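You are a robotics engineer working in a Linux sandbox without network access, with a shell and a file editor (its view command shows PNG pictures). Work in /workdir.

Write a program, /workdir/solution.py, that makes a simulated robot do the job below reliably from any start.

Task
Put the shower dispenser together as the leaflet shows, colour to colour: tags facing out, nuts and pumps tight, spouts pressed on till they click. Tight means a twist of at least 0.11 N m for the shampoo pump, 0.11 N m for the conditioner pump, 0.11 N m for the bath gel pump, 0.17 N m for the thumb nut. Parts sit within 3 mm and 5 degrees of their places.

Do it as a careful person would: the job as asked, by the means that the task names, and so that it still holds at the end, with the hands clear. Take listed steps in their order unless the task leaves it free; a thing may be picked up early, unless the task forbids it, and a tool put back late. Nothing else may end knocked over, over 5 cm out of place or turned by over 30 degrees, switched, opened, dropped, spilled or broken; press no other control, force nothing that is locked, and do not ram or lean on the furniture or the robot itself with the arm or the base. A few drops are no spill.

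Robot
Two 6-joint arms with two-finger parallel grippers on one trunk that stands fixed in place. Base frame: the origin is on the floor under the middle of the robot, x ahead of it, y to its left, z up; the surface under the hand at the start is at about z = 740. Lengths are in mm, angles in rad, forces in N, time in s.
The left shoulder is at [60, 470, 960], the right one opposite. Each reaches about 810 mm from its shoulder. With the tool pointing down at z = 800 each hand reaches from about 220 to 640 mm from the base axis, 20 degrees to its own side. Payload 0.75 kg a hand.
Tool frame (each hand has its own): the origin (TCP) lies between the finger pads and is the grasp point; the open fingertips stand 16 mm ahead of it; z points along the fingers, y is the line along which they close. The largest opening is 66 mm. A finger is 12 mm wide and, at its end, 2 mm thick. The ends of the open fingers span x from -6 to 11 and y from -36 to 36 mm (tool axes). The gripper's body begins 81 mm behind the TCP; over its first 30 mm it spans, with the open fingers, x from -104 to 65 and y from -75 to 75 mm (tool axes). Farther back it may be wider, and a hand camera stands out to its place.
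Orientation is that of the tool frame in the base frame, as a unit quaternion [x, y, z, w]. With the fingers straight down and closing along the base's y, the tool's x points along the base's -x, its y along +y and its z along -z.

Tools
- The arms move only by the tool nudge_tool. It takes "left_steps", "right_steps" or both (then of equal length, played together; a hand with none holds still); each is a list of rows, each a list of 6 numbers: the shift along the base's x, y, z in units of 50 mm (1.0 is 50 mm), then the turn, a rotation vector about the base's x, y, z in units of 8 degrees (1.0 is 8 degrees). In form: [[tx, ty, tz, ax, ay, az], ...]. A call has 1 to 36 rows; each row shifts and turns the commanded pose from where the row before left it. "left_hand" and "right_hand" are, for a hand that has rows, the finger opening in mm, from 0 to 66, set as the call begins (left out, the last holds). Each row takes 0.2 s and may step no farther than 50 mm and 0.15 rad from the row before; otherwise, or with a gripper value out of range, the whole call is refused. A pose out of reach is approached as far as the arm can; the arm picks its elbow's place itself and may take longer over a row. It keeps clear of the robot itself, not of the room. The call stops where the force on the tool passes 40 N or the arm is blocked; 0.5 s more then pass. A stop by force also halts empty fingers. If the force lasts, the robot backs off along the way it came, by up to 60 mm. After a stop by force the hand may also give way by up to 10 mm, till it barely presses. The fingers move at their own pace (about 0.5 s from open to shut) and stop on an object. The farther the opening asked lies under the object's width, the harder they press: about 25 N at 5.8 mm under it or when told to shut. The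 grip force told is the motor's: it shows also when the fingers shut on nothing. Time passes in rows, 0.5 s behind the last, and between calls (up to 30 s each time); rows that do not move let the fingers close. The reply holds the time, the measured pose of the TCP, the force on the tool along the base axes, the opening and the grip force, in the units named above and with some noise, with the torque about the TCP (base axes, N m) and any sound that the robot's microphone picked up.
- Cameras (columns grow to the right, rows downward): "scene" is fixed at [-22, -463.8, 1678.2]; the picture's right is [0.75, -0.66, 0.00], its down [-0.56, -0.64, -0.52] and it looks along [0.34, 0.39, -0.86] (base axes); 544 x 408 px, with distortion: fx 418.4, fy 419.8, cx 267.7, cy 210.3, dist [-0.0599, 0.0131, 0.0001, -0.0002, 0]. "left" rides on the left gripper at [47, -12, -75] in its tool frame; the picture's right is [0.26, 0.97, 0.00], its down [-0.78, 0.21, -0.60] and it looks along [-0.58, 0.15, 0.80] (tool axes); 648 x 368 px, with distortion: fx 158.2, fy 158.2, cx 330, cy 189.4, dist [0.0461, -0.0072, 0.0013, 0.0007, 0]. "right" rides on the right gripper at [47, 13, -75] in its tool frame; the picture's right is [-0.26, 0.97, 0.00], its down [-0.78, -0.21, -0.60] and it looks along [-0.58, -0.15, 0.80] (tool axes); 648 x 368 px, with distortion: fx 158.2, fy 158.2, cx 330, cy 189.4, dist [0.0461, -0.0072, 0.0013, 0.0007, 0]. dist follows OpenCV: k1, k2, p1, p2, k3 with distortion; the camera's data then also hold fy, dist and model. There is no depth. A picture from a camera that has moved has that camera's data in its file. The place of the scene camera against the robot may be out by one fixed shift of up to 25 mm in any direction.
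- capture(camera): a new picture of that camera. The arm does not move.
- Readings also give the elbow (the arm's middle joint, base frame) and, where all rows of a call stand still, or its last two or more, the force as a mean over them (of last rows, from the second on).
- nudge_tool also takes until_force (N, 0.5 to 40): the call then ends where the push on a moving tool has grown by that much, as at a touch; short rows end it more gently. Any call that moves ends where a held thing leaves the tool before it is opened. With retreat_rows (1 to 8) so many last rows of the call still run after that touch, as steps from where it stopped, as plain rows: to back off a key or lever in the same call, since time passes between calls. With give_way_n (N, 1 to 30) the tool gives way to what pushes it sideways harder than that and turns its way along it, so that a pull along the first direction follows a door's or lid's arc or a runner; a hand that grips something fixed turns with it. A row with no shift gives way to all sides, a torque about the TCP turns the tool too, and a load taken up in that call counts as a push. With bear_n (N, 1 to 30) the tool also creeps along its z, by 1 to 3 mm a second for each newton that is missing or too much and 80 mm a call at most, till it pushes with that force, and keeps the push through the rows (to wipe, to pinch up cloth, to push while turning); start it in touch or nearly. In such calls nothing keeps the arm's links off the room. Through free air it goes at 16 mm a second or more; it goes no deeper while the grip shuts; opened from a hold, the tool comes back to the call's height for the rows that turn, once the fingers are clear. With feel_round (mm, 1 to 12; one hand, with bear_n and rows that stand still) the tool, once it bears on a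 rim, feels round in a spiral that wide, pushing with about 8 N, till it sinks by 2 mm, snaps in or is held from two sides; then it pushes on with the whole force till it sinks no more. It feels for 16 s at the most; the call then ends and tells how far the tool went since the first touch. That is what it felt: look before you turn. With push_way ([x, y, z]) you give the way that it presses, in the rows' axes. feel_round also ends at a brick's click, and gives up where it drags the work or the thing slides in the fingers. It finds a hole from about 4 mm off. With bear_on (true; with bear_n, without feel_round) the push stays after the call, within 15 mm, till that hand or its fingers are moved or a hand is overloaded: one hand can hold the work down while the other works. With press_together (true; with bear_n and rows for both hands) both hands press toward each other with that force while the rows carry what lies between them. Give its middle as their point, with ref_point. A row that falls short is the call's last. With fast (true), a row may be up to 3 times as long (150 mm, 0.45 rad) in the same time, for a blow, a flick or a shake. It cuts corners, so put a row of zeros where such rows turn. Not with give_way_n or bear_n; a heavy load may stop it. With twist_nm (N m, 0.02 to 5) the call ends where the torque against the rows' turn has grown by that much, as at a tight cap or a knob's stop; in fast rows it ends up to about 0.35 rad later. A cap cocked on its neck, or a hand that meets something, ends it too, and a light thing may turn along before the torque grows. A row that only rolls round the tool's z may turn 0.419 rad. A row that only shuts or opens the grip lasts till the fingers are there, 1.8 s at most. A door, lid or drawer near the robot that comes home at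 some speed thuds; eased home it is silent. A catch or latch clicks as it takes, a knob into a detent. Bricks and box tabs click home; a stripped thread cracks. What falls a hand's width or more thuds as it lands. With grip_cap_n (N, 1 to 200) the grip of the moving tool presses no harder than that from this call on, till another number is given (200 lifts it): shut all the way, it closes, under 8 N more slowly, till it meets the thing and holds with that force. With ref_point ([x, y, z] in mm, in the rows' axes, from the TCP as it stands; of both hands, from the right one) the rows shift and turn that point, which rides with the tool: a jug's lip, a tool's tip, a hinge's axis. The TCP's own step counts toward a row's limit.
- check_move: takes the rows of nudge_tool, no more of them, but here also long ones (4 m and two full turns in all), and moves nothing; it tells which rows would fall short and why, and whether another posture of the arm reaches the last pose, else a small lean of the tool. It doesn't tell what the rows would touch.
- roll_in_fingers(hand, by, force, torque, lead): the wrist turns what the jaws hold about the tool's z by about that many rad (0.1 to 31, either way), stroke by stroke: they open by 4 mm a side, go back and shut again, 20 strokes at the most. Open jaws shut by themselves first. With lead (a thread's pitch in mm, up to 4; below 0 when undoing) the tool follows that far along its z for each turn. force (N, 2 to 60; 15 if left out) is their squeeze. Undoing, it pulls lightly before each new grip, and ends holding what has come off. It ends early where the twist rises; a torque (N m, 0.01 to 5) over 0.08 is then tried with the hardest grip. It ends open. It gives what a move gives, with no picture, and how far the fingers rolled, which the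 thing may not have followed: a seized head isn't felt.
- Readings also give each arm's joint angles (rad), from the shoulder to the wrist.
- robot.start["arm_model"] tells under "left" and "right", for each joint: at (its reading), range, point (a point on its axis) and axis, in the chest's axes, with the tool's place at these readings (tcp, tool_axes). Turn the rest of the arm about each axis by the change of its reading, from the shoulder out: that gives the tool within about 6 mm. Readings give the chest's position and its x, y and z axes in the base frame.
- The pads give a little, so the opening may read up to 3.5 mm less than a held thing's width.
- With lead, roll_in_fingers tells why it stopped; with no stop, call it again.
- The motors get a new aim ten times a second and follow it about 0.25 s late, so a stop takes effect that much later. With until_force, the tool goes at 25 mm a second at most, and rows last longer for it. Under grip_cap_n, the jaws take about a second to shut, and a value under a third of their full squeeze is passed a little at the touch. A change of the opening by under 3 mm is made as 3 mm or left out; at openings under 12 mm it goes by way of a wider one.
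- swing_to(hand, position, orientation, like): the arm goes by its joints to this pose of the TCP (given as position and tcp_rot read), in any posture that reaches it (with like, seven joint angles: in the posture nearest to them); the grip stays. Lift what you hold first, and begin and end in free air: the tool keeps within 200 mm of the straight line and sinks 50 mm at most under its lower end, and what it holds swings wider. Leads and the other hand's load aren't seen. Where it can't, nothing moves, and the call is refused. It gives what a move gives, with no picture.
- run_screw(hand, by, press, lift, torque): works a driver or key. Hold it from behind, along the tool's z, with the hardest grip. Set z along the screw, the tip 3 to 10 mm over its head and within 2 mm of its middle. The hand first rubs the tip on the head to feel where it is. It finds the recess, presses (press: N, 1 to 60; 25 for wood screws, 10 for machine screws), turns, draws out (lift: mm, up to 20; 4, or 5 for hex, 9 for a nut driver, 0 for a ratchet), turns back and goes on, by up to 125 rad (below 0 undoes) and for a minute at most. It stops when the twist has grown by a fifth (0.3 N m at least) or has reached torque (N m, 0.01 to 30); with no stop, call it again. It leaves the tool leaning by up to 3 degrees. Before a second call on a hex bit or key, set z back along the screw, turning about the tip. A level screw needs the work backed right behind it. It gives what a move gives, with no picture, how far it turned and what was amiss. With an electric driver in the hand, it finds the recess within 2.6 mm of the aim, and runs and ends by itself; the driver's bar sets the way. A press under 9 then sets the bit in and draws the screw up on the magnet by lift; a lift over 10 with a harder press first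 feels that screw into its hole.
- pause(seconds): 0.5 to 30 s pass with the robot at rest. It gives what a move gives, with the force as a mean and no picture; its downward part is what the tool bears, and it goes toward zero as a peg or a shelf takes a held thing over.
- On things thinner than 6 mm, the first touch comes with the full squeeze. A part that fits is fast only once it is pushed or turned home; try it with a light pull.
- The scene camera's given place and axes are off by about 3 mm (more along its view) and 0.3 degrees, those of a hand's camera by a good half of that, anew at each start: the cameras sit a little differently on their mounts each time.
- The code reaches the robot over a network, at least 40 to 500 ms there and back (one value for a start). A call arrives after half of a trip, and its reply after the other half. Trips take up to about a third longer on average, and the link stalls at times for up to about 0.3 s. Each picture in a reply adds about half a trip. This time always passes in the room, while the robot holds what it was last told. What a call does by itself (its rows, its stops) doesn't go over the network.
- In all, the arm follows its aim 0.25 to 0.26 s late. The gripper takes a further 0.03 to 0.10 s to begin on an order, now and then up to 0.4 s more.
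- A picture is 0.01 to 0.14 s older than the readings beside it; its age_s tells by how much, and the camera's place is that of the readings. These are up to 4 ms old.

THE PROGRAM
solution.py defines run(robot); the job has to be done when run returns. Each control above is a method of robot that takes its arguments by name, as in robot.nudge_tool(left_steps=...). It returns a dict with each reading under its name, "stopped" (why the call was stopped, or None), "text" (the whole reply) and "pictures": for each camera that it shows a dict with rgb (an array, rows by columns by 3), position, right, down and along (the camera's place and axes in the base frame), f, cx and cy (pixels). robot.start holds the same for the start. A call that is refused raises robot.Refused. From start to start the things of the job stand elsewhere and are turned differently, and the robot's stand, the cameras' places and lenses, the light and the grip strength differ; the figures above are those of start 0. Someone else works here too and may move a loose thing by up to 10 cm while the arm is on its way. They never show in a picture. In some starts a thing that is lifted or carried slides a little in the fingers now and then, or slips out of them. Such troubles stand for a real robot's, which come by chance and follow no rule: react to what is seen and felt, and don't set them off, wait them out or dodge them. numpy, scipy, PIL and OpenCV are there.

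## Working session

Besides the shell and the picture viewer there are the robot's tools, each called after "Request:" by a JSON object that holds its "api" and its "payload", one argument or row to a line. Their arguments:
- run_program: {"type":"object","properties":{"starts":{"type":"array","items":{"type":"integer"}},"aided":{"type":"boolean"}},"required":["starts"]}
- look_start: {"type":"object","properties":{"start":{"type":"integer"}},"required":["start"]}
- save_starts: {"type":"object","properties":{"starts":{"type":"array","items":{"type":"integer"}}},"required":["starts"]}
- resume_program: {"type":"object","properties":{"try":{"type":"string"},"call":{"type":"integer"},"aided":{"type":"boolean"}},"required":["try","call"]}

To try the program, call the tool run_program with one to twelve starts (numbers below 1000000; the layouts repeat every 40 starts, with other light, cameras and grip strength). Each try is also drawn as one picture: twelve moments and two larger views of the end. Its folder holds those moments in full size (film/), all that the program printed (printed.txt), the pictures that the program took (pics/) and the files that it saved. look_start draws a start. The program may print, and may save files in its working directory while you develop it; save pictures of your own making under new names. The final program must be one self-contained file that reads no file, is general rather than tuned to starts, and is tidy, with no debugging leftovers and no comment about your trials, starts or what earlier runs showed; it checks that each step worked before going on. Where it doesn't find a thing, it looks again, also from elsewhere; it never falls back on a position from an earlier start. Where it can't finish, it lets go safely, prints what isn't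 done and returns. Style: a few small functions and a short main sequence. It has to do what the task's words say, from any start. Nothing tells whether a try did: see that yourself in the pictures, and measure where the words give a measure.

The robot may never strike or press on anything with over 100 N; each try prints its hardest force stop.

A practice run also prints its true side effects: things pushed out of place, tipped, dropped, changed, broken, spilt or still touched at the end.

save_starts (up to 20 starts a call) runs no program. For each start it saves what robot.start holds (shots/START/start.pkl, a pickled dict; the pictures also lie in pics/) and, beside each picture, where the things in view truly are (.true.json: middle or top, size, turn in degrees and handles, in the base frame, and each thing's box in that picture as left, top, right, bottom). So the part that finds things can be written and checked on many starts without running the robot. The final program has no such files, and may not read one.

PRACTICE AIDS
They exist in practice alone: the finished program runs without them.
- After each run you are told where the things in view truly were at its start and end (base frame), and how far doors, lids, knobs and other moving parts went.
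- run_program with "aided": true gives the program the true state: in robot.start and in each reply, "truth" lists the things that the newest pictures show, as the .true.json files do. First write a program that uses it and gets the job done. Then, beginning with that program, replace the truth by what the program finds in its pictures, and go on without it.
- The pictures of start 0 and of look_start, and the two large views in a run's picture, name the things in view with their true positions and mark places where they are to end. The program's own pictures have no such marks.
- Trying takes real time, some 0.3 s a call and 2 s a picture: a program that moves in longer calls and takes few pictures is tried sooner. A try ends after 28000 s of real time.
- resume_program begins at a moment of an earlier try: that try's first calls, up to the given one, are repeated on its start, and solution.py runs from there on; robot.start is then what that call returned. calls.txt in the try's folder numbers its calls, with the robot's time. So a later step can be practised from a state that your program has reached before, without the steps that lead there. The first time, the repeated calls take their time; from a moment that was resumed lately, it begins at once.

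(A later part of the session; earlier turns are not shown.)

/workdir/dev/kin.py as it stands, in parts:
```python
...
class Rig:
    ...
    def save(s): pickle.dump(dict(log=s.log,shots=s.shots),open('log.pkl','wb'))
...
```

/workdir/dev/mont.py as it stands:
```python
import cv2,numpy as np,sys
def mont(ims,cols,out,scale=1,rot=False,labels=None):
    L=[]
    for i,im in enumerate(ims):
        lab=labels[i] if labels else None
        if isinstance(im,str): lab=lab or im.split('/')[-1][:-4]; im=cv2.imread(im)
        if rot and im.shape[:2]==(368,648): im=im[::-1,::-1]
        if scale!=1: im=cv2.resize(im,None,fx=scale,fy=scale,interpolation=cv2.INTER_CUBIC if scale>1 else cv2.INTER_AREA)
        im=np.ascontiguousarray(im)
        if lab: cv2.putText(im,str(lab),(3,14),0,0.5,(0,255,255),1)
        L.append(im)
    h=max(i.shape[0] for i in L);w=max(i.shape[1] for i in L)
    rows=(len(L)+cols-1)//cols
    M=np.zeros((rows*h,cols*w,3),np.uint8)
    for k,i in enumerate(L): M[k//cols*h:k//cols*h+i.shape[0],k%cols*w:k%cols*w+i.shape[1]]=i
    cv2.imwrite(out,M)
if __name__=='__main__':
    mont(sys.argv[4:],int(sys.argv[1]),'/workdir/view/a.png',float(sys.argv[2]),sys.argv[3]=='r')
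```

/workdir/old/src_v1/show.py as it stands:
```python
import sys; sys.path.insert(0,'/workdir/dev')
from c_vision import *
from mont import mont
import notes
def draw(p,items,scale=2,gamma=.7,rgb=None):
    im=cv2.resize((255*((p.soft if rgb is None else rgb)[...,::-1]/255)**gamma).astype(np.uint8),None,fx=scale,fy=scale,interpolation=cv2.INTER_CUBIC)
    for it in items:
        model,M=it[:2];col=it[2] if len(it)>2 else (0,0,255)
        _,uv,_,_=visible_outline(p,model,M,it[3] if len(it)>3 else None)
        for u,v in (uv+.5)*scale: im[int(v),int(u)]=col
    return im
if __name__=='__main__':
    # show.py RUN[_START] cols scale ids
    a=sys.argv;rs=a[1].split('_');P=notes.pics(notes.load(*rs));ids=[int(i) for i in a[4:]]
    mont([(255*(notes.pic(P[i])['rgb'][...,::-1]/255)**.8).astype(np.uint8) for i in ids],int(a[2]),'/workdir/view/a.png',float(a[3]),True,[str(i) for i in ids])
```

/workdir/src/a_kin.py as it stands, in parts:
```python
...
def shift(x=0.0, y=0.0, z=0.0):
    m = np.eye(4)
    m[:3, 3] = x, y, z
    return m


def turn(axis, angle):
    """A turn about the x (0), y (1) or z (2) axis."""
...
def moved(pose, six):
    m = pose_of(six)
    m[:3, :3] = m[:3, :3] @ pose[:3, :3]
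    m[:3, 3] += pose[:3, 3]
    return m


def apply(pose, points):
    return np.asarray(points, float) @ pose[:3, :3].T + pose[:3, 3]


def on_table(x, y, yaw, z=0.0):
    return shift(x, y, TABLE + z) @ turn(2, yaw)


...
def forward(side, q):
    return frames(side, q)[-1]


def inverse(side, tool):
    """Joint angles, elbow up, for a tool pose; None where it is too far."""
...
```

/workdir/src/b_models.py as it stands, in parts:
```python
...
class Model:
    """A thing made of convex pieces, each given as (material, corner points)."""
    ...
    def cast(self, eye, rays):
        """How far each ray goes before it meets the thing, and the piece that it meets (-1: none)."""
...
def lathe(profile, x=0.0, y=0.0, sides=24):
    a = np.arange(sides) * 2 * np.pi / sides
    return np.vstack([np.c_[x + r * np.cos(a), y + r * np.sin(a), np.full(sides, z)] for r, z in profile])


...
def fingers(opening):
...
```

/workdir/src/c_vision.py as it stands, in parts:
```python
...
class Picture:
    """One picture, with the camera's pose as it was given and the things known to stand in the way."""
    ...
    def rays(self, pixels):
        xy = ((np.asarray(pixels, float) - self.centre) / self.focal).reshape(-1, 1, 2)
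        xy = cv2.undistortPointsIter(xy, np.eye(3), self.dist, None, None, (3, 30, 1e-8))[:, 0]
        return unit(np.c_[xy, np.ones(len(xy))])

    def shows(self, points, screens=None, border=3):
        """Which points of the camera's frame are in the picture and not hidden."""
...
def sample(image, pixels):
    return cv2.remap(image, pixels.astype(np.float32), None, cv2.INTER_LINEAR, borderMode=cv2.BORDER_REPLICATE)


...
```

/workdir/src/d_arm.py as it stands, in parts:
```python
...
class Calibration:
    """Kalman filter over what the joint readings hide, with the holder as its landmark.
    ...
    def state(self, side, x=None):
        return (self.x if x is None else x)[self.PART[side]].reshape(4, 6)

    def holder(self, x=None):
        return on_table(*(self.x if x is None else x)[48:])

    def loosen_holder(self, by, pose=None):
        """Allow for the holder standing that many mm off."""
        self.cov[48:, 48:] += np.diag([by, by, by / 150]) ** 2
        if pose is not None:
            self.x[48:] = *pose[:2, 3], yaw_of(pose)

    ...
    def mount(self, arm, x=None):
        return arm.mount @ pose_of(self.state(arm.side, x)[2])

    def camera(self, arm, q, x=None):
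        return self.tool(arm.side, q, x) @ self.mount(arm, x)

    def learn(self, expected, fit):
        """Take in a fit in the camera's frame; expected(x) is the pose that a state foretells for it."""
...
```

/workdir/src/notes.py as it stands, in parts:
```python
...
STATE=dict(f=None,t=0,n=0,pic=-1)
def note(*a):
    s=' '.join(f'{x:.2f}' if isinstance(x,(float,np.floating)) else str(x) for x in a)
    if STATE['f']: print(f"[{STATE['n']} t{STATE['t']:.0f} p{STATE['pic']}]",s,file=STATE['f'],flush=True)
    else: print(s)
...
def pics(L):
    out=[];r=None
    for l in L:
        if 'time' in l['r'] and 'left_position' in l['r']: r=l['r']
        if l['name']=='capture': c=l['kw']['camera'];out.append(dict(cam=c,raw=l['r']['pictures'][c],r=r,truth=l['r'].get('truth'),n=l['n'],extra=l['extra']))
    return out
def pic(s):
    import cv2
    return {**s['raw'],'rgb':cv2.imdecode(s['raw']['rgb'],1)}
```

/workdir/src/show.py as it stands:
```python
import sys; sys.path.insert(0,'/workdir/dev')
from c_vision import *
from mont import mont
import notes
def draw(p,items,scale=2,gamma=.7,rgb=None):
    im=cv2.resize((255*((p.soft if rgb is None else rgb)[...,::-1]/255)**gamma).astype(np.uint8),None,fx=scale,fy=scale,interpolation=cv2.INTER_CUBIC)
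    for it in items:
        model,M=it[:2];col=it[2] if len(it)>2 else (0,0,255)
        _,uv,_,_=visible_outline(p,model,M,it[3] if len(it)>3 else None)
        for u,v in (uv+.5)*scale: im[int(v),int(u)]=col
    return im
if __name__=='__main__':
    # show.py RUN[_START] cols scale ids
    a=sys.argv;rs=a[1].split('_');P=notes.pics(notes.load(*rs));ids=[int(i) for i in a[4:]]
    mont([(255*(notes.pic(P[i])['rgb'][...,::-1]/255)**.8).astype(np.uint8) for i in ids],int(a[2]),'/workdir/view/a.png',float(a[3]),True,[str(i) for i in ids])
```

View /workdir/view/a.png

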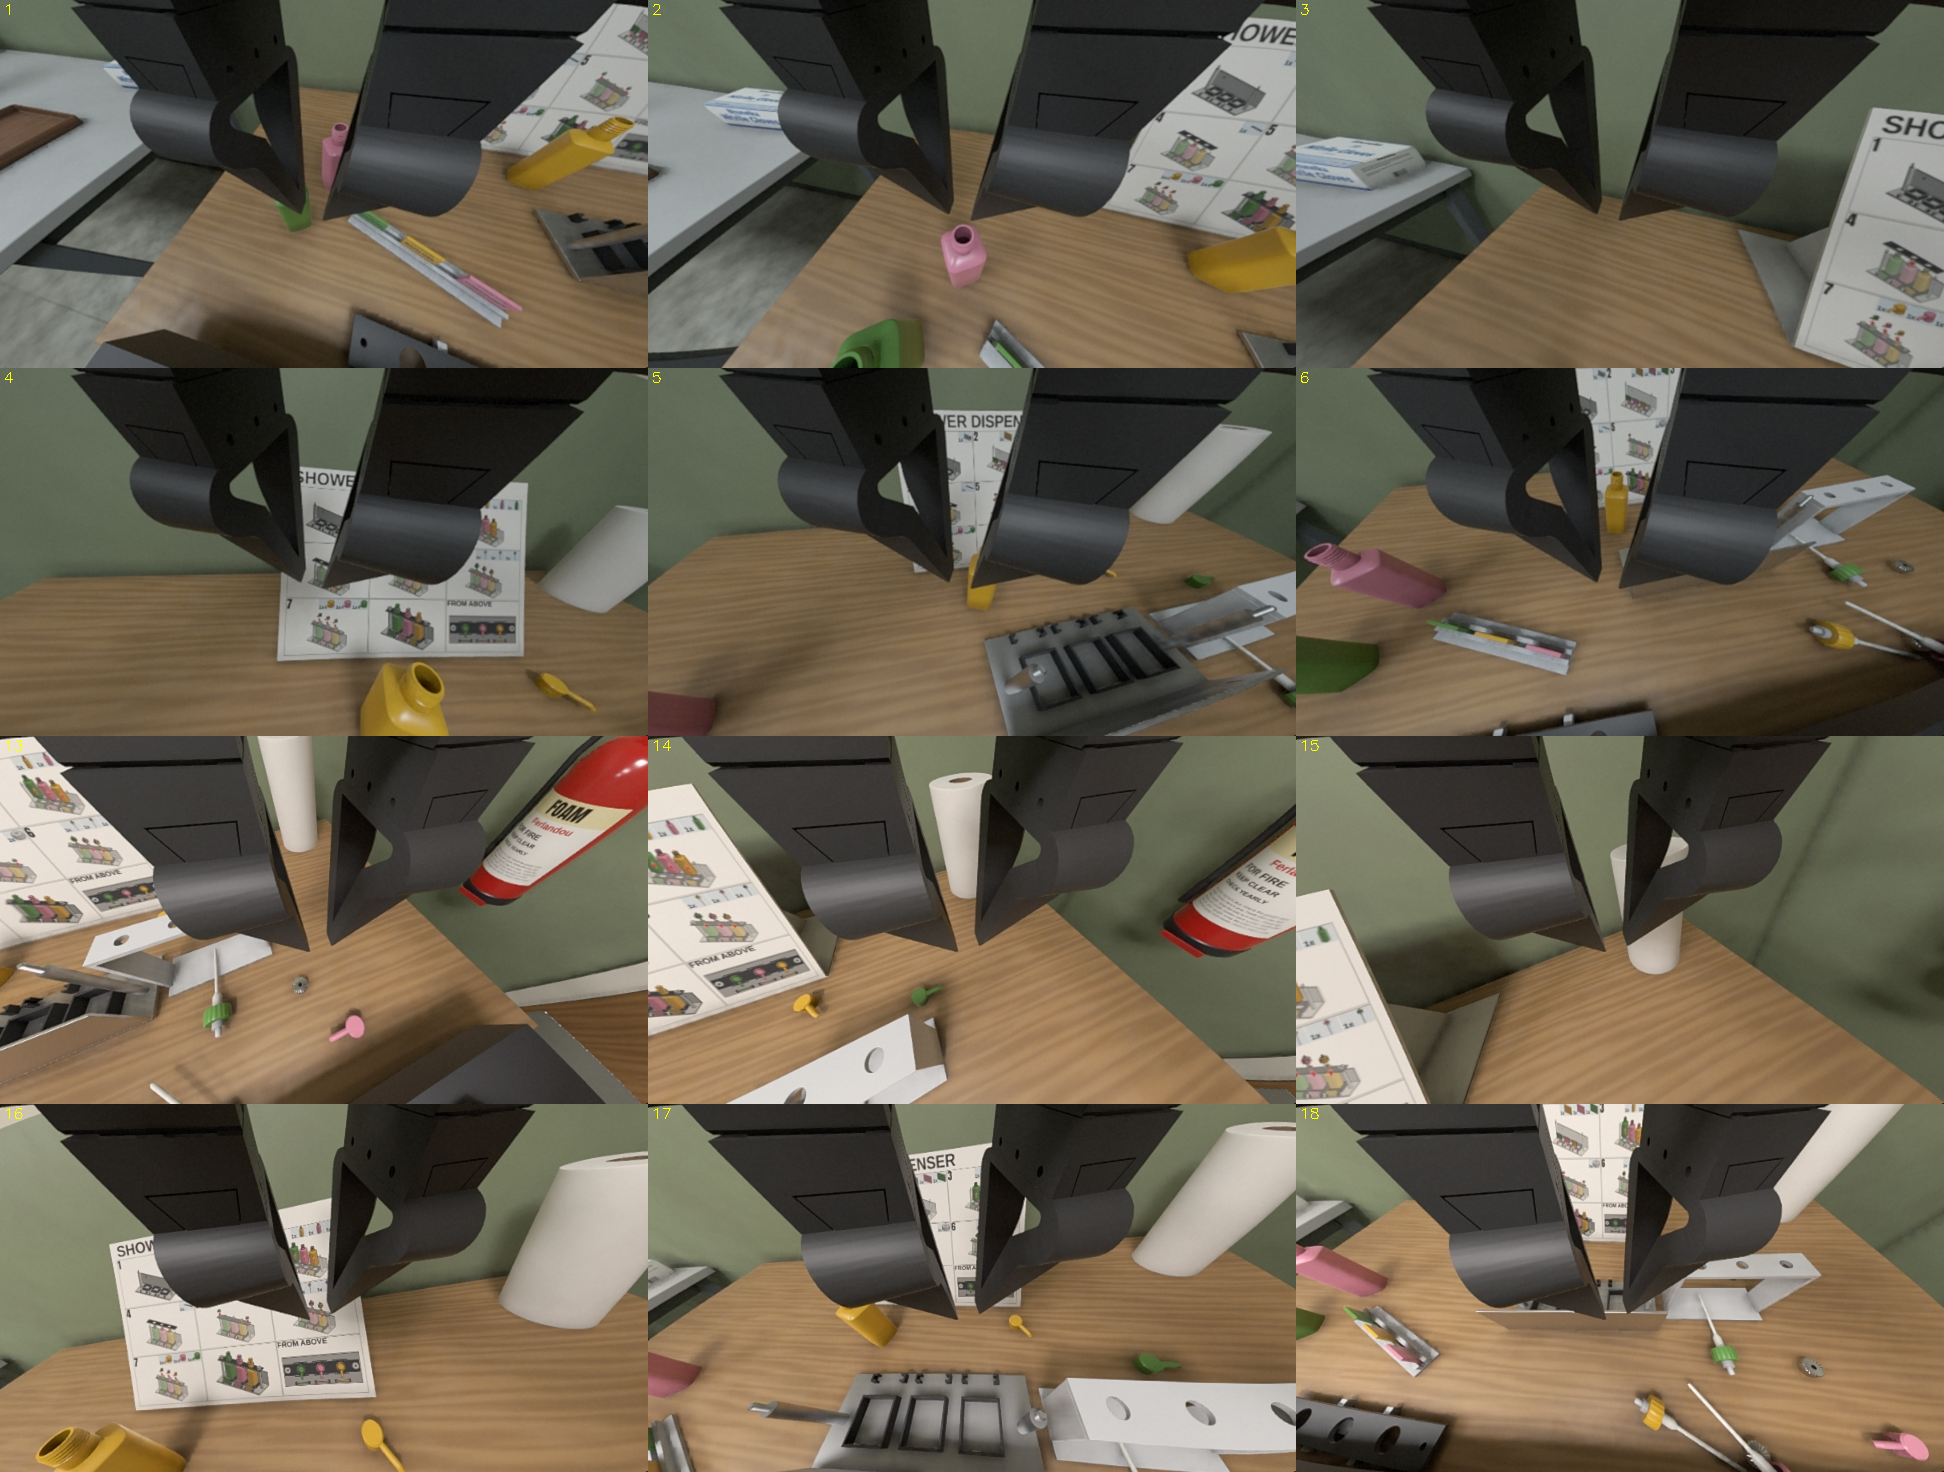

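```bash
cd /workdir/src; cat > data.py <<'E'
import sys; sys.path.insert(0,'/workdir/dev')
from e_plan import *
import notes,pickle
COL={'shampoo':'green','conditioner':'pink','bath gel':'yellow'}
def tl(t): return t['things'] if isinstance(t,dict) else (t or [])
def true_pose(t):
    k=t['name'].split()[-1];o={'holder':shift(z=-69),'refill':shift(z=-69),'tag':shift(z=-17),'plate':shift(z=-3),'nut':shift(z=-6),'pump':shift(z=37),'spout':shift(0,13,-10),'stand':shift(z=-60)}[k]
    return shift(*t['centre'])@turn(2,t['yaw']*DEG)@turn(0,t['tilt']*DEG*(t['tilt']>20))@o
@lru_cache(None)
def true_model(name):
    k=name.split()[-1];c=COL.get(name[:-len(k)-1]);f=globals()[k+'_shape'];return Model(f(c) if c else f(),2.5 if k=='holder' else 1.2)
class FakeArm:
    def __init__(s,side,cal): s.side=side;s.calibration=cal
def jq(side,r): return np.delete(r[side+"_joint angles"],2)*([1]*6 if side=="right" else [-1,1,1,-1,1,-1])
def load(run,start,upto=None):
    S=notes.pics(notes.load(run,start))[:upto];cal=Calibration();arms={s:FakeArm(s,cal) for s in('left','right')};P=[];T={}
    for s in S:
        p=Picture(notes.pic(s));p.cam=s['cam'];p.r=s['r'];P.append(p);p.truth=tl(s['truth'])
        for t in p.truth: T[(t['name'],*t['centre'])]=t
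    for side,a in arms.items():
        m=[inv(forward(side,jq(side,p.r)))@p.given for p in P if p.cam==side]
        if m: a.mount=moved(m[0],np.median([gap(m[0],x) for x in m],0))
    for p in P:
        if p.cam!='scene':
            p.arm=arms[p.cam];p.q=inverse(p.cam,p.given@inv(p.arm.mount));p.opening=p.r[p.cam+'_gripper_width'];p.screens=[(fingers(round(p.opening)),inv(p.arm.mount))]
    return P,list(T.values()),cal,arms
def calibrated(run,start):
    P,T,cal,arms=load(run,start);import os;f=f'/workdir/view/cal_{run}_{start}.npy'
    if os.path.exists(f): cal.x=np.load(f)
    else:
        H=true_pose([t for t in T if 'holder' in t['name']][0]);cal.loosen_holder(.5,H)
        for side,a in arms.items():
            ps=[p for p in P if p.cam==side]
            for p in (ps[0],ps[5],ps[6],ps[7]):
                fit=Fit([(p,np.eye(4),[])],fingers(round(p.opening)),inv(cal.mount(a)),[1.5]*3+[.003]*3,(10,6,4,3,2));cal.learn(lambda x:inv(cal.mount(a,x)),fit)
            for k,p in enumerate(ps[6:]+ps[:6]):
                p.screens=[(fingers(round(p.opening)),inv(cal.mount(a)))];ex=lambda x:inv(cal.camera(a,p.q,x))@cal.holder(x);wide=k<3
                fit=max((Fit([(p,np.eye(4),None)],HOLDER,ex(None)@shift(dx,dy),[10,10,10,.06,.06,.06],(10,8,6,4,3,2) if wide else (6,4,3,2)) for dx,dy in ([(0,0),(12,0),(-12,0),(0,12),(0,-12)] if wide else [(0,0)])),key=lambda f:f.share)
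                if fit.share>.55 and fit.count>100: cal.learn(ex,fit)
                else: note('bad',fit.share,fit.count)
        np.save(f,cal.x)
    for p in P:
        if p.cam!='scene': p.pose=cal.camera(p.arm,p.q);p.screens=[(fingers(round(p.opening)),inv(cal.mount(p.arm)))]
        else: p.pose=p.given
    return P,T,cal,arms
STARTS=[31,18,1,9,23,26,29,34,38,14,20,22]
if __name__=='__main__':
    for s in STARTS:
        notes.STATE['f']=open(f'/tmp/cal{s}.txt','w');P,T,cal,arms=calibrated(30,s)
        for side in arms: x=cal.state(side);print(s,x[0]/DEG,x[1,1:5]/DEG,x[2]/UNITS,x[3]/UNITS)
E
time python3 data.py; cat /tmp/cal31.txt | cut -c 10-90
```

```text
31 [-1.05  0.54 -0.02  3.19  1.06  0.3 ] [-0.03 -0.04 -0.09  0.25] [ 1.43  2.41 -2.33  0.17 -0.22 -0.08] [ 4.1  -0.49  0.57 -0.11  0.1  -0.07]
31 [-0.6   0.1  -0.19  1.43  0.9  -3.76] [ 0.   -0.02 -0.05  0.1 ] [-0.7   1.42 -0.26  0.24 -0.06 -0.09] [ 0.75 -0.31 -0.55  0.23  0.08 -0.04]
18 [ 0.19 -0.52 -0.11 -0.81 -0.03  4.79] [ 0.02  0.   -0.01  0.15] [ 1.7   1.98 -2.42  0.2  -0.08 -0.03] [ 0.16  1.61 -0.66 -0.    0.26  0.01]
18 [-0.25 -0.45  0.57  1.26 -2.15 -3.06] [ 0.02 -0.02  0.24 -0.18] [-1.8   2.62 -0.54  0.13  0.08  0.  ] [-4.55 -1.83 -0.22  0.07 -0.05 -0.02]
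1 [0.16 0.65 0.03 0.34 0.64 1.41] [-0.   -0.03 -0.16  0.05] [-2.55  3.04  0.14  0.11  0.12 -0.02] [ 0.9  -1.46 -0.16 -0.17 -0.52  0.02]
1 [-0.64 -0.6   0.13  3.11 -0.74  5.62] [ 0.01  0.   -0.12 -0.03] [-0.66 -0.4  -2.28  0.16  0.02 -0.03] [-1.65 -3.27 -1.35 -0.06  0.03 -0.04]
9 [-0.04  0.37  0.22  1.2   1.93 -1.02] [-0.01 -0.   -0.24 -0.19] [ 0.   -1.18 -0.54  0.1   0.28 -0.02] [ 5.2  -3.76 -0.53 -0.04 -0.3  -0.  ]
9 [ 0.48 -0.08  0.05 -0.9  -0.05  1.85] [ 0.01 -0.01 -0.16 -0.01] [-0.28  0.89  0.95 -0.    0.01  0.05] [ 1.93 -0.97 -0.26  0.03  0.06  0.03]
23 [ 0.3   0.01 -0.23 -0.72  0.4   1.56] [0.   0.   0.05 0.05] [ 0.25  1.85  0.43  0.28 -0.13 -0.02] [ 0.42  0.79 -0.6   0.03  0.07  0.02]
23 [ 0.3   0.47 -0.36 -1.07  1.11  3.07] [-0.02 -0.06  0.17 -0.05] [ 0.31 -0.25  1.29  0.14 -0.04 -0.17] [ 1.93 -0.26  1.04 -0.08  0.19  0.02]
26 [-1.17  0.03  0.46  3.52 -1.17 -1.32] [ 0.03 -0.   -0.01 -0.  ] [ 0.61  1.62 -4.14  0.27  0.06  0.01] [-0.89 -1.72 -0.5  -0.06 -0.46 -0.07]
26 [-1.57  0.05 -0.04  4.87  1.08 -1.14] [ 0.01  0.01 -0.17  0.01] [-2.11  0.2  -1.34  0.16  0.08  0.07] [ 1.99 -2.57  0.17  0.15 -0.27 -0.1 ]
29 [-0.19 -0.05  0.19  0.78  0.33  3.75] [ 0.   -0.   -0.08 -0.05] [-1.73 -2.77 -4.98  0.09  0.08  0.03] [ 1.06 -1.69  1.36  0.14  0.   -0.01]
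29 [ 0.63 -0.32  0.01 -1.72 -1.35 -1.  ] [ 0.03  0.   -0.05 -0.  ] [ 1.36 -1.51 -1.31  0.05 -0.04 -0.09] [-3.05  0.77  0.06  0.02  0.05  0.04]
34 [ 0.28 -0.07  0.13 -0.8  -0.59 -1.83] [-0.01  0.02  0.11  0.18] [-0.15  2.21 -1.82  0.41 -0.01  0.03] [-0.26  0.82  0.86 -0.14  0.14  0.02]
34 [ 0.48  0.03 -0.24 -1.5   0.53 -1.1 ] [-0.02 -0.03 -0.15 -0.16] [-1.25  1.07  1.49  0.14 -0.03 -0.02] [ 0.8   0.41 -1.08 -0.06  0.48  0.03]
38 [ 1.16 -0.11 -0.32 -2.67  0.99  1.41] [ 0.   -0.02 -0.14 -0.07] [ 1.51 -1.17  0.47  0.1  -0.1   0.08] [-0.88  0.72  0.35  0.07  0.19  0.07]
38 [ 1.31  0.03  0.06 -3.53 -0.79 -1.33] [-0.   -0.02  0.01 -0.  ] [-1.24  2.03 -0.82  0.33  0.04  0.01] [ 0.97  0.77 -0.13 -0.1   0.03  0.08]
14 [ 0.95  0.31 -0.26 -0.89  3.6   1.34] [-0.01 -0.03  0.03 -0.08] [-2.19 -0.59 -1.47  0.22 -0.04  0.12] [ 7.02 -3.1  -0.01 -0.13  0.01  0.06]
14 [ 2.16  0.01  0.45 -5.48 -1.75  0.46] [ 0.01 -0.    0.   -0.06] [-0.71 -0.3  -1.48  0.03  0.14  0.09] [ 1.09  0.61 -0.28  0.03 -0.17  0.14]
20 [-0.53 -0.04 -0.13  2.53  0.81 -1.54] [-0.01 -0.03 -0.18 -0.16] [ 0.86  0.34 -0.4   0.04 -0.15 -0.11] [-0.98 -2.04 -1.21  0.04  0.19 -0.04]
20 [ 1.8  -0.07 -0.   -4.38 -1.78 -5.09] [ 0.01  0.01  0.04 -0.07] [-1.49 -0.63  2.35 -0.01  0.12 -0.07] [-1.57 -0.37 -1.66  0.02 -0.06  0.11]
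22 [ 0.58  0.06  0.21 -1.6   2.92  1.27] [-0.02 -0.12 -0.2  -0.18] [ 0.82  0.33 -0.33 -0.04  0.03 -0.06] [6.48 1.14 1.06 0.13 0.36 0.03]
22 [-1.51 -0.38  0.01  5.35 -0.18  2.72] [-0.01 -0.01 -0.2  -0.  ] [ 0.77 -0.44  1.25  0.06 -0.22 -0.06] [ 1.45 -4.02  0.35 -0.04  0.35 -0.09]
] learn 0.73 279 before [-0.15  1.55 -1.82 -0.12  0.36 -0.  ] holder [482.  -2.  
] learn 0.74 277 before [ 0.29  0.25 -0.89 -0.04  0.45  0.05] holder [482.  -2.  
] learn 0.77 294 before [ 1.1  -0.45 -2.46  0.    0.07 -0.14] holder [482.  -2.  
] learn 0.82 313 before [ 0.79 -0.32 -1.89 -0.03  0.01 -0.12] holder [482.  -2.  
] learn 0.82 763 before [ 6.44  8.39 -2.14  2.44 -1.6  -2.16] holder [481.95  -1.
] learn 0.92 799 before [ 1.46 -0.14  0.93  0.18 -0.5  -0.09] holder [481.98  -1.
] learn 0.94 692 before [ 1.43 -2.92  1.9  -0.61 -0.54 -0.38] holder [481.93  -1.
] learn 0.83 630 before [-1.15  0.21 -0.74 -0.09  0.27 -0.02] holder [481.88  -1.
] learn 0.67 585 before [-1.5   0.05  0.09  0.24  0.02  0.08] holder [481.88  -1.
] learn 0.82 615 before [-0.25 -0.16  0.17  0.43  0.3  -0.08] holder [481.85  -1.
] learn 0.56 125 before [ 0.83 -4.32  0.12 -3.49 -0.49 -0.44] holder [481.84  -1.
] bad 0.63 69
] bad 0.00 0
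] learn 0.81 251 before [ 1.87 -2.14  1.22 -0.15  0.02  0.1 ] holder [481.78  -1.
] learn 0.77 444 before [ 1.98 -1.35  0.02 -0.13 -0.1  -0.19] holder [481.74  -1.
] learn 0.59 156 before [ 0.04 -2.07 -3.13 -1.37 -0.16  0.08] holder [481.75  -1.
] learn 0.71 270 before [-0.33 -0.96 -0.68 -0.07  0.54  0.02] holder [481.75  -1.
] learn 0.72 268 before [ 0.22 -0.05 -0.12  0.    0.42 -0.  ] holder [481.75  -1.
] learn 0.74 279 before [ 0.26  0.23 -0.36 -0.03  0.16 -0.09] holder [481.75  -1.
] learn 0.76 287 before [ 0.27  0.18 -0.17  0.02  0.09 -0.09] holder [481.75  -1.
] learn 0.88 783 before [-3.83 -0.8  -0.53  0.41  0.71  2.85] holder [481.74  -1.
] learn 0.87 887 before [-1.22  0.28  1.09  0.25  0.26  0.12] holder [481.73  -1.
] learn 0.83 849 before [-0.16  0.9   0.01  0.23  0.23  0.26] holder [481.69  -1.
] learn 0.85 729 before [-0.1   0.18  0.22  0.18  0.07  0.13] holder [481.69  -1.
] learn 0.91 840 before [ 0.18 -0.96 -0.36 -0.15  0.05  0.01] holder [481.68  -1.
] learn 0.94 751 before [ 0.49  0.07 -0.18 -0.09 -0.07 -0.04] holder [481.68  -1.
] learn 0.87 558 before [-1.13  0.51  0.02 -0.17  0.    0.15] holder [481.71  -1.
] learn 0.88 308 before [-0.94 -1.51  0.66 -0.24  0.04  0.25] holder [481.72  -1.
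] bad 0.00 0
] learn 0.81 350 before [ 0.45  0.37 -0.13 -0.05  0.11  0.03] holder [481.71  -1.
] learn 0.82 534 before [ 0.42  0.19  0.02  0.36 -0.12  0.13] holder [481.71  -1.
] learn 0.86 284 before [-0.21 -0.94  1.72 -0.03  0.46  0.28] holder [481.7   -1.
real	1m6.956s
user	2m6.294s
sys	0m0.113s
```

```bash
cd /workdir/src; export OMP_NUM_THREADS=1 OPENBLAS_NUM_THREADS=1; echo 'export OMP_NUM_THREADS=1 OPENBLAS_NUM_THREADS=1' >> ~/.bashrc; cat > /tmp/a.py <<'E'
import sys; sys.path[:0]=['/workdir/src']
from data import *
rng=np.random.default_rng(0);D={}
for s in STARTS:
    P,T,cal,arms=calibrated(30,s);W={}
    for p in P[1:]:
        uv=rng.uniform(3,p.size-4,(12000,2));rays=p.rays(uv)
        ok=np.all([p.shows(p.rays(uv+d)*200) for d in((4,0),(-4,0),(0,4),(0,-4))],0);uv=uv[ok];labs=[]
        for d in((1.2,0),(-1.2,0),(0,1.2),(0,-1.2)):
            R=p.rays(uv+d)@p.pose[:3,:3].T;t=(TABLE-p.pose[2,3])/np.minimum(R[:,2],-1e-6);g=p.pose[:3,3]+R*t[:,None]
            lab=np.where((g[:,0]>290)&(g[:,0]<580)&(g[:,1]>-120)&(g[:,1]<550),'wood','none').astype('U20')
            for th in T:
                m=true_model(th['name']);M=true_pose(th);eye=(inv(M)@p.pose)[:3,3];r=R@M[:3,:3];near=np.flatnonzero(norm(np.cross(r,m.centre-eye),axis=1)<m.radius)
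                if len(near):
                    dep,pc=m.cast(eye,r[near]);h=dep<t[near];t[near[h]]=dep[h];lab[near[h]]=[x+' '+th['name'].split()[-1] for x in m.material[pc[h]]]
            labs.append(lab)
        ok=np.all([l==labs[0] for l in labs],0)&(lab!='none');c=sample(p.soft,uv[None])[0]
        for l in set(lab[ok]): D.setdefault((s,p.cam),{}).setdefault(l,[]).append(c[ok&(lab==l)])
    for side in arms: print(s,side,*[np.median(w,0).round().astype(int) for w in D[s,side]['wood'] if len(w)>200][:6])
pickle.dump(D,open('/tmp/D.pkl','wb'))
E
python3 /tmp/a.py; python3 -c "import matplotlib; print(matplotlib.__version__)"; python3 -c "import sklearn"; python3 -c "import threadpoolctl"
```

```text
31 left [160 124  86] [157 122  86] [146 114  81] [151 114  80] [138 108  77] [145 114  81]
31 right [179 141 105] [154 120  89] [184 145 109] [205 166 133] [187 149 114] [197 158 129]
18 left [133 101  64] [132 101  66] [114  88  55] [89 71 46] [129  99  65] [116  88  57]
18 right [145 111  72] [183 180 170] [129  98  62] [158 124  84] [155 120  78] [133 101  65]
1 left [106  83  55] [111  87  60] [102  81  55] [105  82  55] [102  81  55] [98 78 54]
1 right [146 110  73] [156 117  77] [144 107  70] [149 113  75] [162 123  83] [156 118  83]
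9 left [158 122  85] [152 119  84] [154 119  86] [118  91  64] [149 116  83] [150 116  83]
9 right [159 126  89] [171 138 103] [169 136  98] [175 143 109] [177 148 121] [175 145 114]
23 left [153 121  80] [159 128  86] [135 105  70] [134 106  70] [131 103  69] [157 126  86]
23 right [201 147  94] [190 138  87] [189 138  89] [193 143  95] [186 139  91] [176 129  81]
26 left [159 118  78] [180 136  93] [145 105  70] [155 115  78] [171 128  86] [143 105  70]
26 right [201 154 108] [188 143  99] [197 151 107] [225 179 135] [225 175 123] [182 139  98]
29 left [167 133  89] [169 135  91] [167 134  93] [136 107  73] [152 122  83] [142 114  78]
29 right [150 124  84] [155 128  88] [143 118  82] [159 133  93] [166 138  97] [167 140 101]
34 left [144 112  76] [155 122  84] [144 114  79] [126  98  67] [136 107  74] [136 107  73]
34 right [139 107  72] [182 149 108] [182 149 107] [176 147 109] [170 140 103] [175 148 116]
38 left [139 105  71] [150 115  80] [126  96  66] [116  88  59] [127  98  68] [141 108  74]
38 right [131 101  70] [153 118  81] [179 148 112] [183 147 104] [184 150 113] [166 137 110]
14 left [116  89  59] [126  98  67] [124  96  67] [109  85  57] [106  83  56] [124  97  66]
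14 right [122  96  68] [129 103  76] [119  95  67] [146 116  83] [167 137  99] [149 122  92]Traceback (most recent call last):
  File "/tmp/a.py", line 13, in <module>
    m=true_model(th['name']);M=true_pose(th);eye=(inv(M)@p.pose)[:3,3];r=R@M[:3,:3];near=np.flatnonzero(norm(np.cross(r,m.centre-eye),axis=1)<m.radius)
  File "/workdir/src/data.py", line 11, in true_model
    k=name.split()[-1];c=COL.get(name[:-len(k)-1]);f=globals()[k+'_shape'];return Model(f(c) if c else f(),2.5 if k=='holder' else 1.2)
                                                     ~~~~~~~~~^^^^^^^^^^^^
KeyError: 'rest_shape'
Traceback (most recent call last):
  File "<string>", line 1, in <module>
    import matplotlib; print(matplotlib.__version__)
    ^^^^^^^^^^^^^^^^^
ModuleNotFoundError: No module named 'matplotlib'
Traceback (most recent call last):
  File "<string>", line 1, in <module>
    import sklearn
ModuleNotFoundError: No module named 'sklearn'
Traceback (most recent call last):
  File "<string>", line 1, in <module>
    import threadpoolctl
ModuleNotFoundError: No module named 'threadpoolctl'
```

```bash
cd /workdir/src; export OMP_NUM_THREADS=1 OPENBLAS_NUM_THREADS=1; sed -i "s/for t in p.truth: T\[(t\['name'\],\*t\['centre'\])\]=t/for t in p.truth:\n            if t['name'].split()[-1] in('holder','refill','tag','plate','nut','pump','spout'): T[(t['name'],*t['centre'])]=t\n            elif t['name'] not in OTHER: OTHER[t['name']]=t/; s/^def tl/OTHER={}\ndef tl/" data.py; sed -i 's/^    for side in arms: print.*/    pass/' /tmp/a.py; echo "print(OTHER)" >> /tmp/a.py; python3 /tmp/a.py; cat > /tmp/b.py <<'E'
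import pickle,numpy as np,cv2
np.set_printoptions(precision=2,suppress=True,linewidth=200)
D=pickle.load(open('/tmp/D.pkl','rb'))
def feat(c): l=np.log(c+8);return np.c_[l[:,0]-l[:,1],l[:,2]-l[:,1],l[:,1]]
A={};ws=[]
for k,d in D.items():
    w=np.median(feat(np.vstack(d['wood'])),0);ws.append(w)
    for l,c in d.items(): A.setdefault(l,[]).append(feat(np.vstack(c))-w)
print(np.mean(ws,0),np.std(ws,0))
ims=[]
cols={'wood':(40,90,160),'green':(0,200,0),'pink':(200,100,255),'yellow':(0,230,230),'steel':(255,150,0),'white':(255,255,255),'black':(255,0,0),'slate':(120,120,120),'bright':(255,255,0)}
def plot(keys):
    im=np.zeros((600,900,3),np.uint8)
    for l in keys:
        f=np.vstack(A[l]);f=f[np.random.permutation(len(f))[:6000 if l=='wood' else 2000]]
        for a,b,c in f:
            for x,y in((250+a*330,170-b*280),(700+c*90,170-b*280)):
                if 0<=x<900 and 0<=y<600: im[int(y),int(x)]=cols[l.split()[0]]
    return im
for l in sorted(A): f=np.vstack(A[l]);print(l,len(f),*np.percentile(f,[10,50,90],0).T) if len(f) else 0
ims=[plot([l for l in A if l.split()[0] in('green','pink','yellow')]+['wood']),plot(['wood','steel holder','black holder']),plot(['wood','white pump','slate plate']),plot(['wood','steel nut'])]
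cv2.imwrite('/workdir/view/a.png',np.vstack([np.hstack(ims[:2]),np.hstack(ims[2:])]))
E
python3 /tmp/b.py
```

```text
{'plate rest': {'name': 'plate rest', 'centre': [280.0, 369.0, 746.0], 'size': [90.0, 60.0, 12.0], 'yaw': -84.0, 'tilt': 0, 'foot_top_z': [740.0, 752.0]}, 'tag stand': {'name': 'tag stand', 'centre': [364.0, 308.0, 747.0], 'size': [220.0, 40.0, 14.0], 'yaw': -91.0, 'tilt': 0, 'foot_top_z': [740.0, 754.0]}, 'pump stand': {'name': 'pump stand', 'centre': [486.0, -229.0, 800.0], 'size': [170.0, 70.0, 120.0], 'yaw': -80.0, 'tilt': 0, 'foot_top_z': [740.0, 860.0]}, 'kitchen roll': {'name': 'kitchen roll', 'centre': [778.0, -510.0, 855.0], 'size': [112.0, 112.0, 230.0], 'yaw': -90.0, 'tilt': 0, 'foot_top_z': [740.0, 970.0]}, 'leaflet': {'name': 'leaflet', 'centre': [706.0, 4.0, 873.0], 'size': [420.0, 193.0, 265.0], 'yaw': -84.0, 'tilt': 0, 'foot_top_z': [740.0, 1005.0]}}
[ 0.23 -0.35  4.81] [0.03 0.04 0.16]
black holder 23640 [-0.27 -0.23 -0.2 ] [0.27 0.33 0.37] [-1.75 -1.26 -0.74]
black nut 40 [-0.23 -0.18 -0.09] [0.06 0.21 0.33] [-1.65 -0.92 -0.53]
black plate 58 [-0.28 -0.23 -0.17] [0.25 0.34 0.38] [-2.31 -1.42 -0.54]
bright holder 10747 [-0.24 -0.15 -0.04] [0.11 0.26 0.36] [-0.66 -0.37 -0.03]
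bright plate 2384 [-0.25 -0.1   0.  ] [0.03 0.21 0.36] [-2.06 -1.1  -0.26]
green pump 1664 [-0.64 -0.54 -0.2 ] [-0.42 -0.27  0.3 ] [-0.57  0.05  0.29]
green refill 14258 [-0.66 -0.56 -0.4 ] [-0.51 -0.42 -0.28] [-0.6  -0.19  0.19]
green spout 1534 [-0.65 -0.57 -0.27] [-0.47 -0.37 -0.12] [-0.63 -0.02  0.23]
green tag 1154 [-0.54 -0.44 -0.3 ] [-0.37 -0.11  0.19] [-0.44 -0.03  0.28]
pink pump 1839 [-0.17  0.21  0.28] [0.3  0.45 0.5 ] [-0.87 -0.12  0.22]
pink refill 23136 [0.21 0.28 0.34] [0.31 0.45 0.51] [-0.77 -0.32  0.06]
pink spout 1792 [0.17 0.24 0.31] [0.32 0.45 0.5 ] [-0.7  -0.11  0.15]
pink tag 1755 [-0.03  0.13  0.24] [0.36 0.44 0.48] [-0.42 -0.04  0.23]
slate plate 17237 [-0.27 -0.24 -0.19] [0.27 0.35 0.38] [-0.85 -0.52  0.04]
steel holder 128099 [-0.25 -0.22 -0.06] [0.13 0.31 0.37] [-0.63 -0.2   0.27]
steel nut 1333 [-0.23 -0.21 -0.16] [0.19 0.24 0.31] [-0.39 -0.12  0.19]
unseen holder 1546 [-0.25 -0.22 -0.18] [0.22 0.3  0.37] [-0.47  0.02  0.58]
white pump 2795 [-0.24 -0.21 -0.16] [0.24 0.31 0.36] [-0.17  0.29  0.57]
wood 300044 [-0.05  0.    0.02] [-0.04  0.    0.11] [-0.29  0.    0.18]
yellow pump 1856 [-0.05  0.04  0.11] [-0.91 -0.68 -0.19] [-0.54  0.06  0.36]
yellow refill 16021 [0.03 0.08 0.14] [-1.05 -0.89 -0.53] [-0.48 -0.08  0.26]
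yellow spout 1799 [-0.    0.04  0.13] [-0.95 -0.75 -0.42] [-0.61  0.13  0.37]
yellow tag 1365 [-0.12 -0.02  0.05] [-0.69 -0.22  0.13] [-0.3   0.08  0.36]
```

View /workdir/view/a.png

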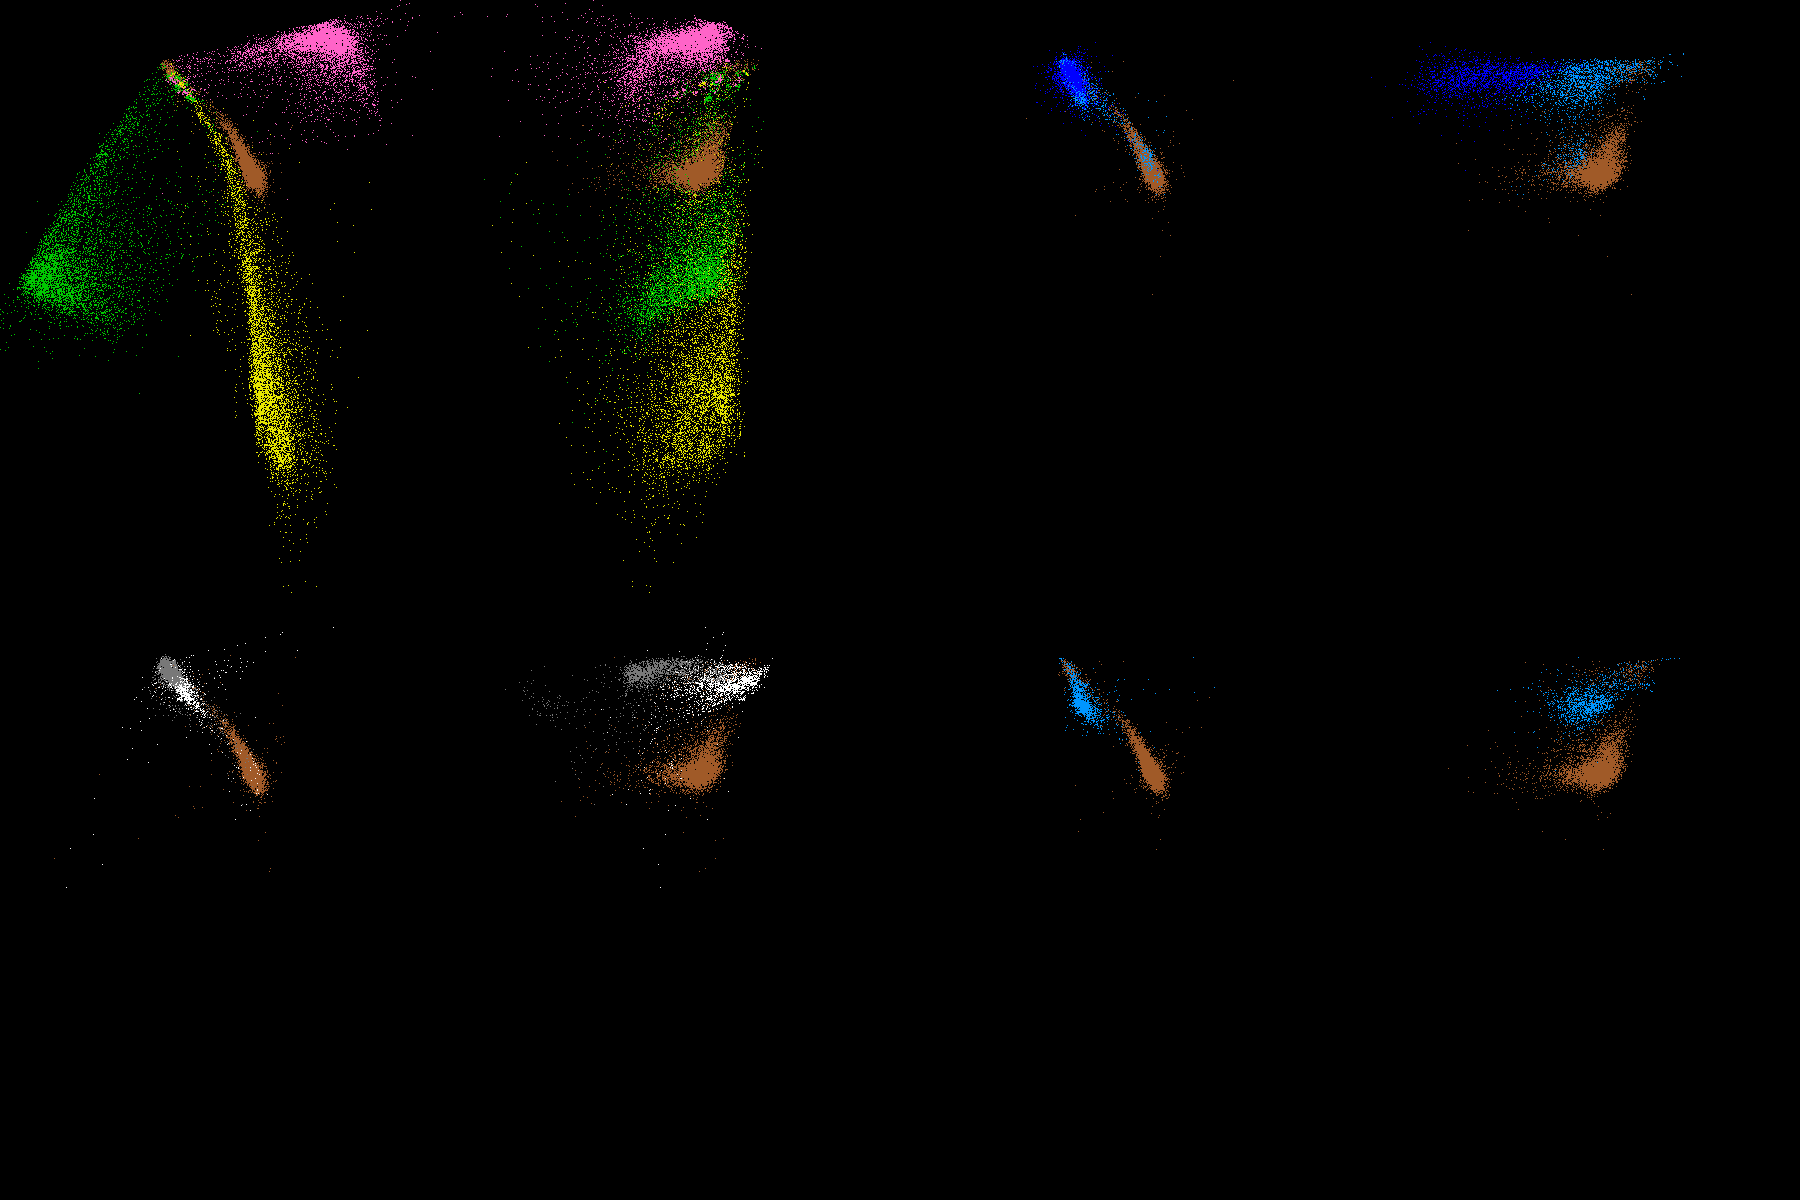

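```bash
cd /workdir/src; cat > /tmp/a.py <<'E'
import sys; sys.path[:0]=['/workdir/src']
from data import *
from show import draw
from mont import mont
P,T,cal,arms=calibrated(30,20)
stand=Model([("white",box(-85,85,-35,35,0,4)),("white",box(-85,85,-25,25,116,120))]+[("white",box(s*80,s*85,-25,25,4,116)) for s in(-1,1)])
leaf=Model([("white",apply(shift(y=-96)@turn(0,-27*DEG),box(-210,210,0,2,0,297)))],4)
roll=Model([("white",lathe([(56,0),(56,230)]))],4);rail=Model([("steel",box(-110,110,-20,20,0,5)),("black",box(-110,110,-9,9,5,14))]);rest=Model([("steel",box(-45,45,-30,30,0,12))])
I=[(m,on_table(*OTHER[k]['centre'][:2],OTHER[k]['yaw']*DEG)) for m,k in((stand,'pump stand'),(leaf,'leaflet'),(roll,'kitchen roll'),(rail,'tag stand'),(rest,'plate rest'))]
ims=[draw(P[i],[(m,inv(P[i].pose)@M) for m,M in I],1.5,.9)[::-1,::-1] for i in(1,3,14,17,18,15)]
mont(ims,2,'/workdir/view/a.png')
E
python3 /tmp/a.py
```

```text
(no output)
```

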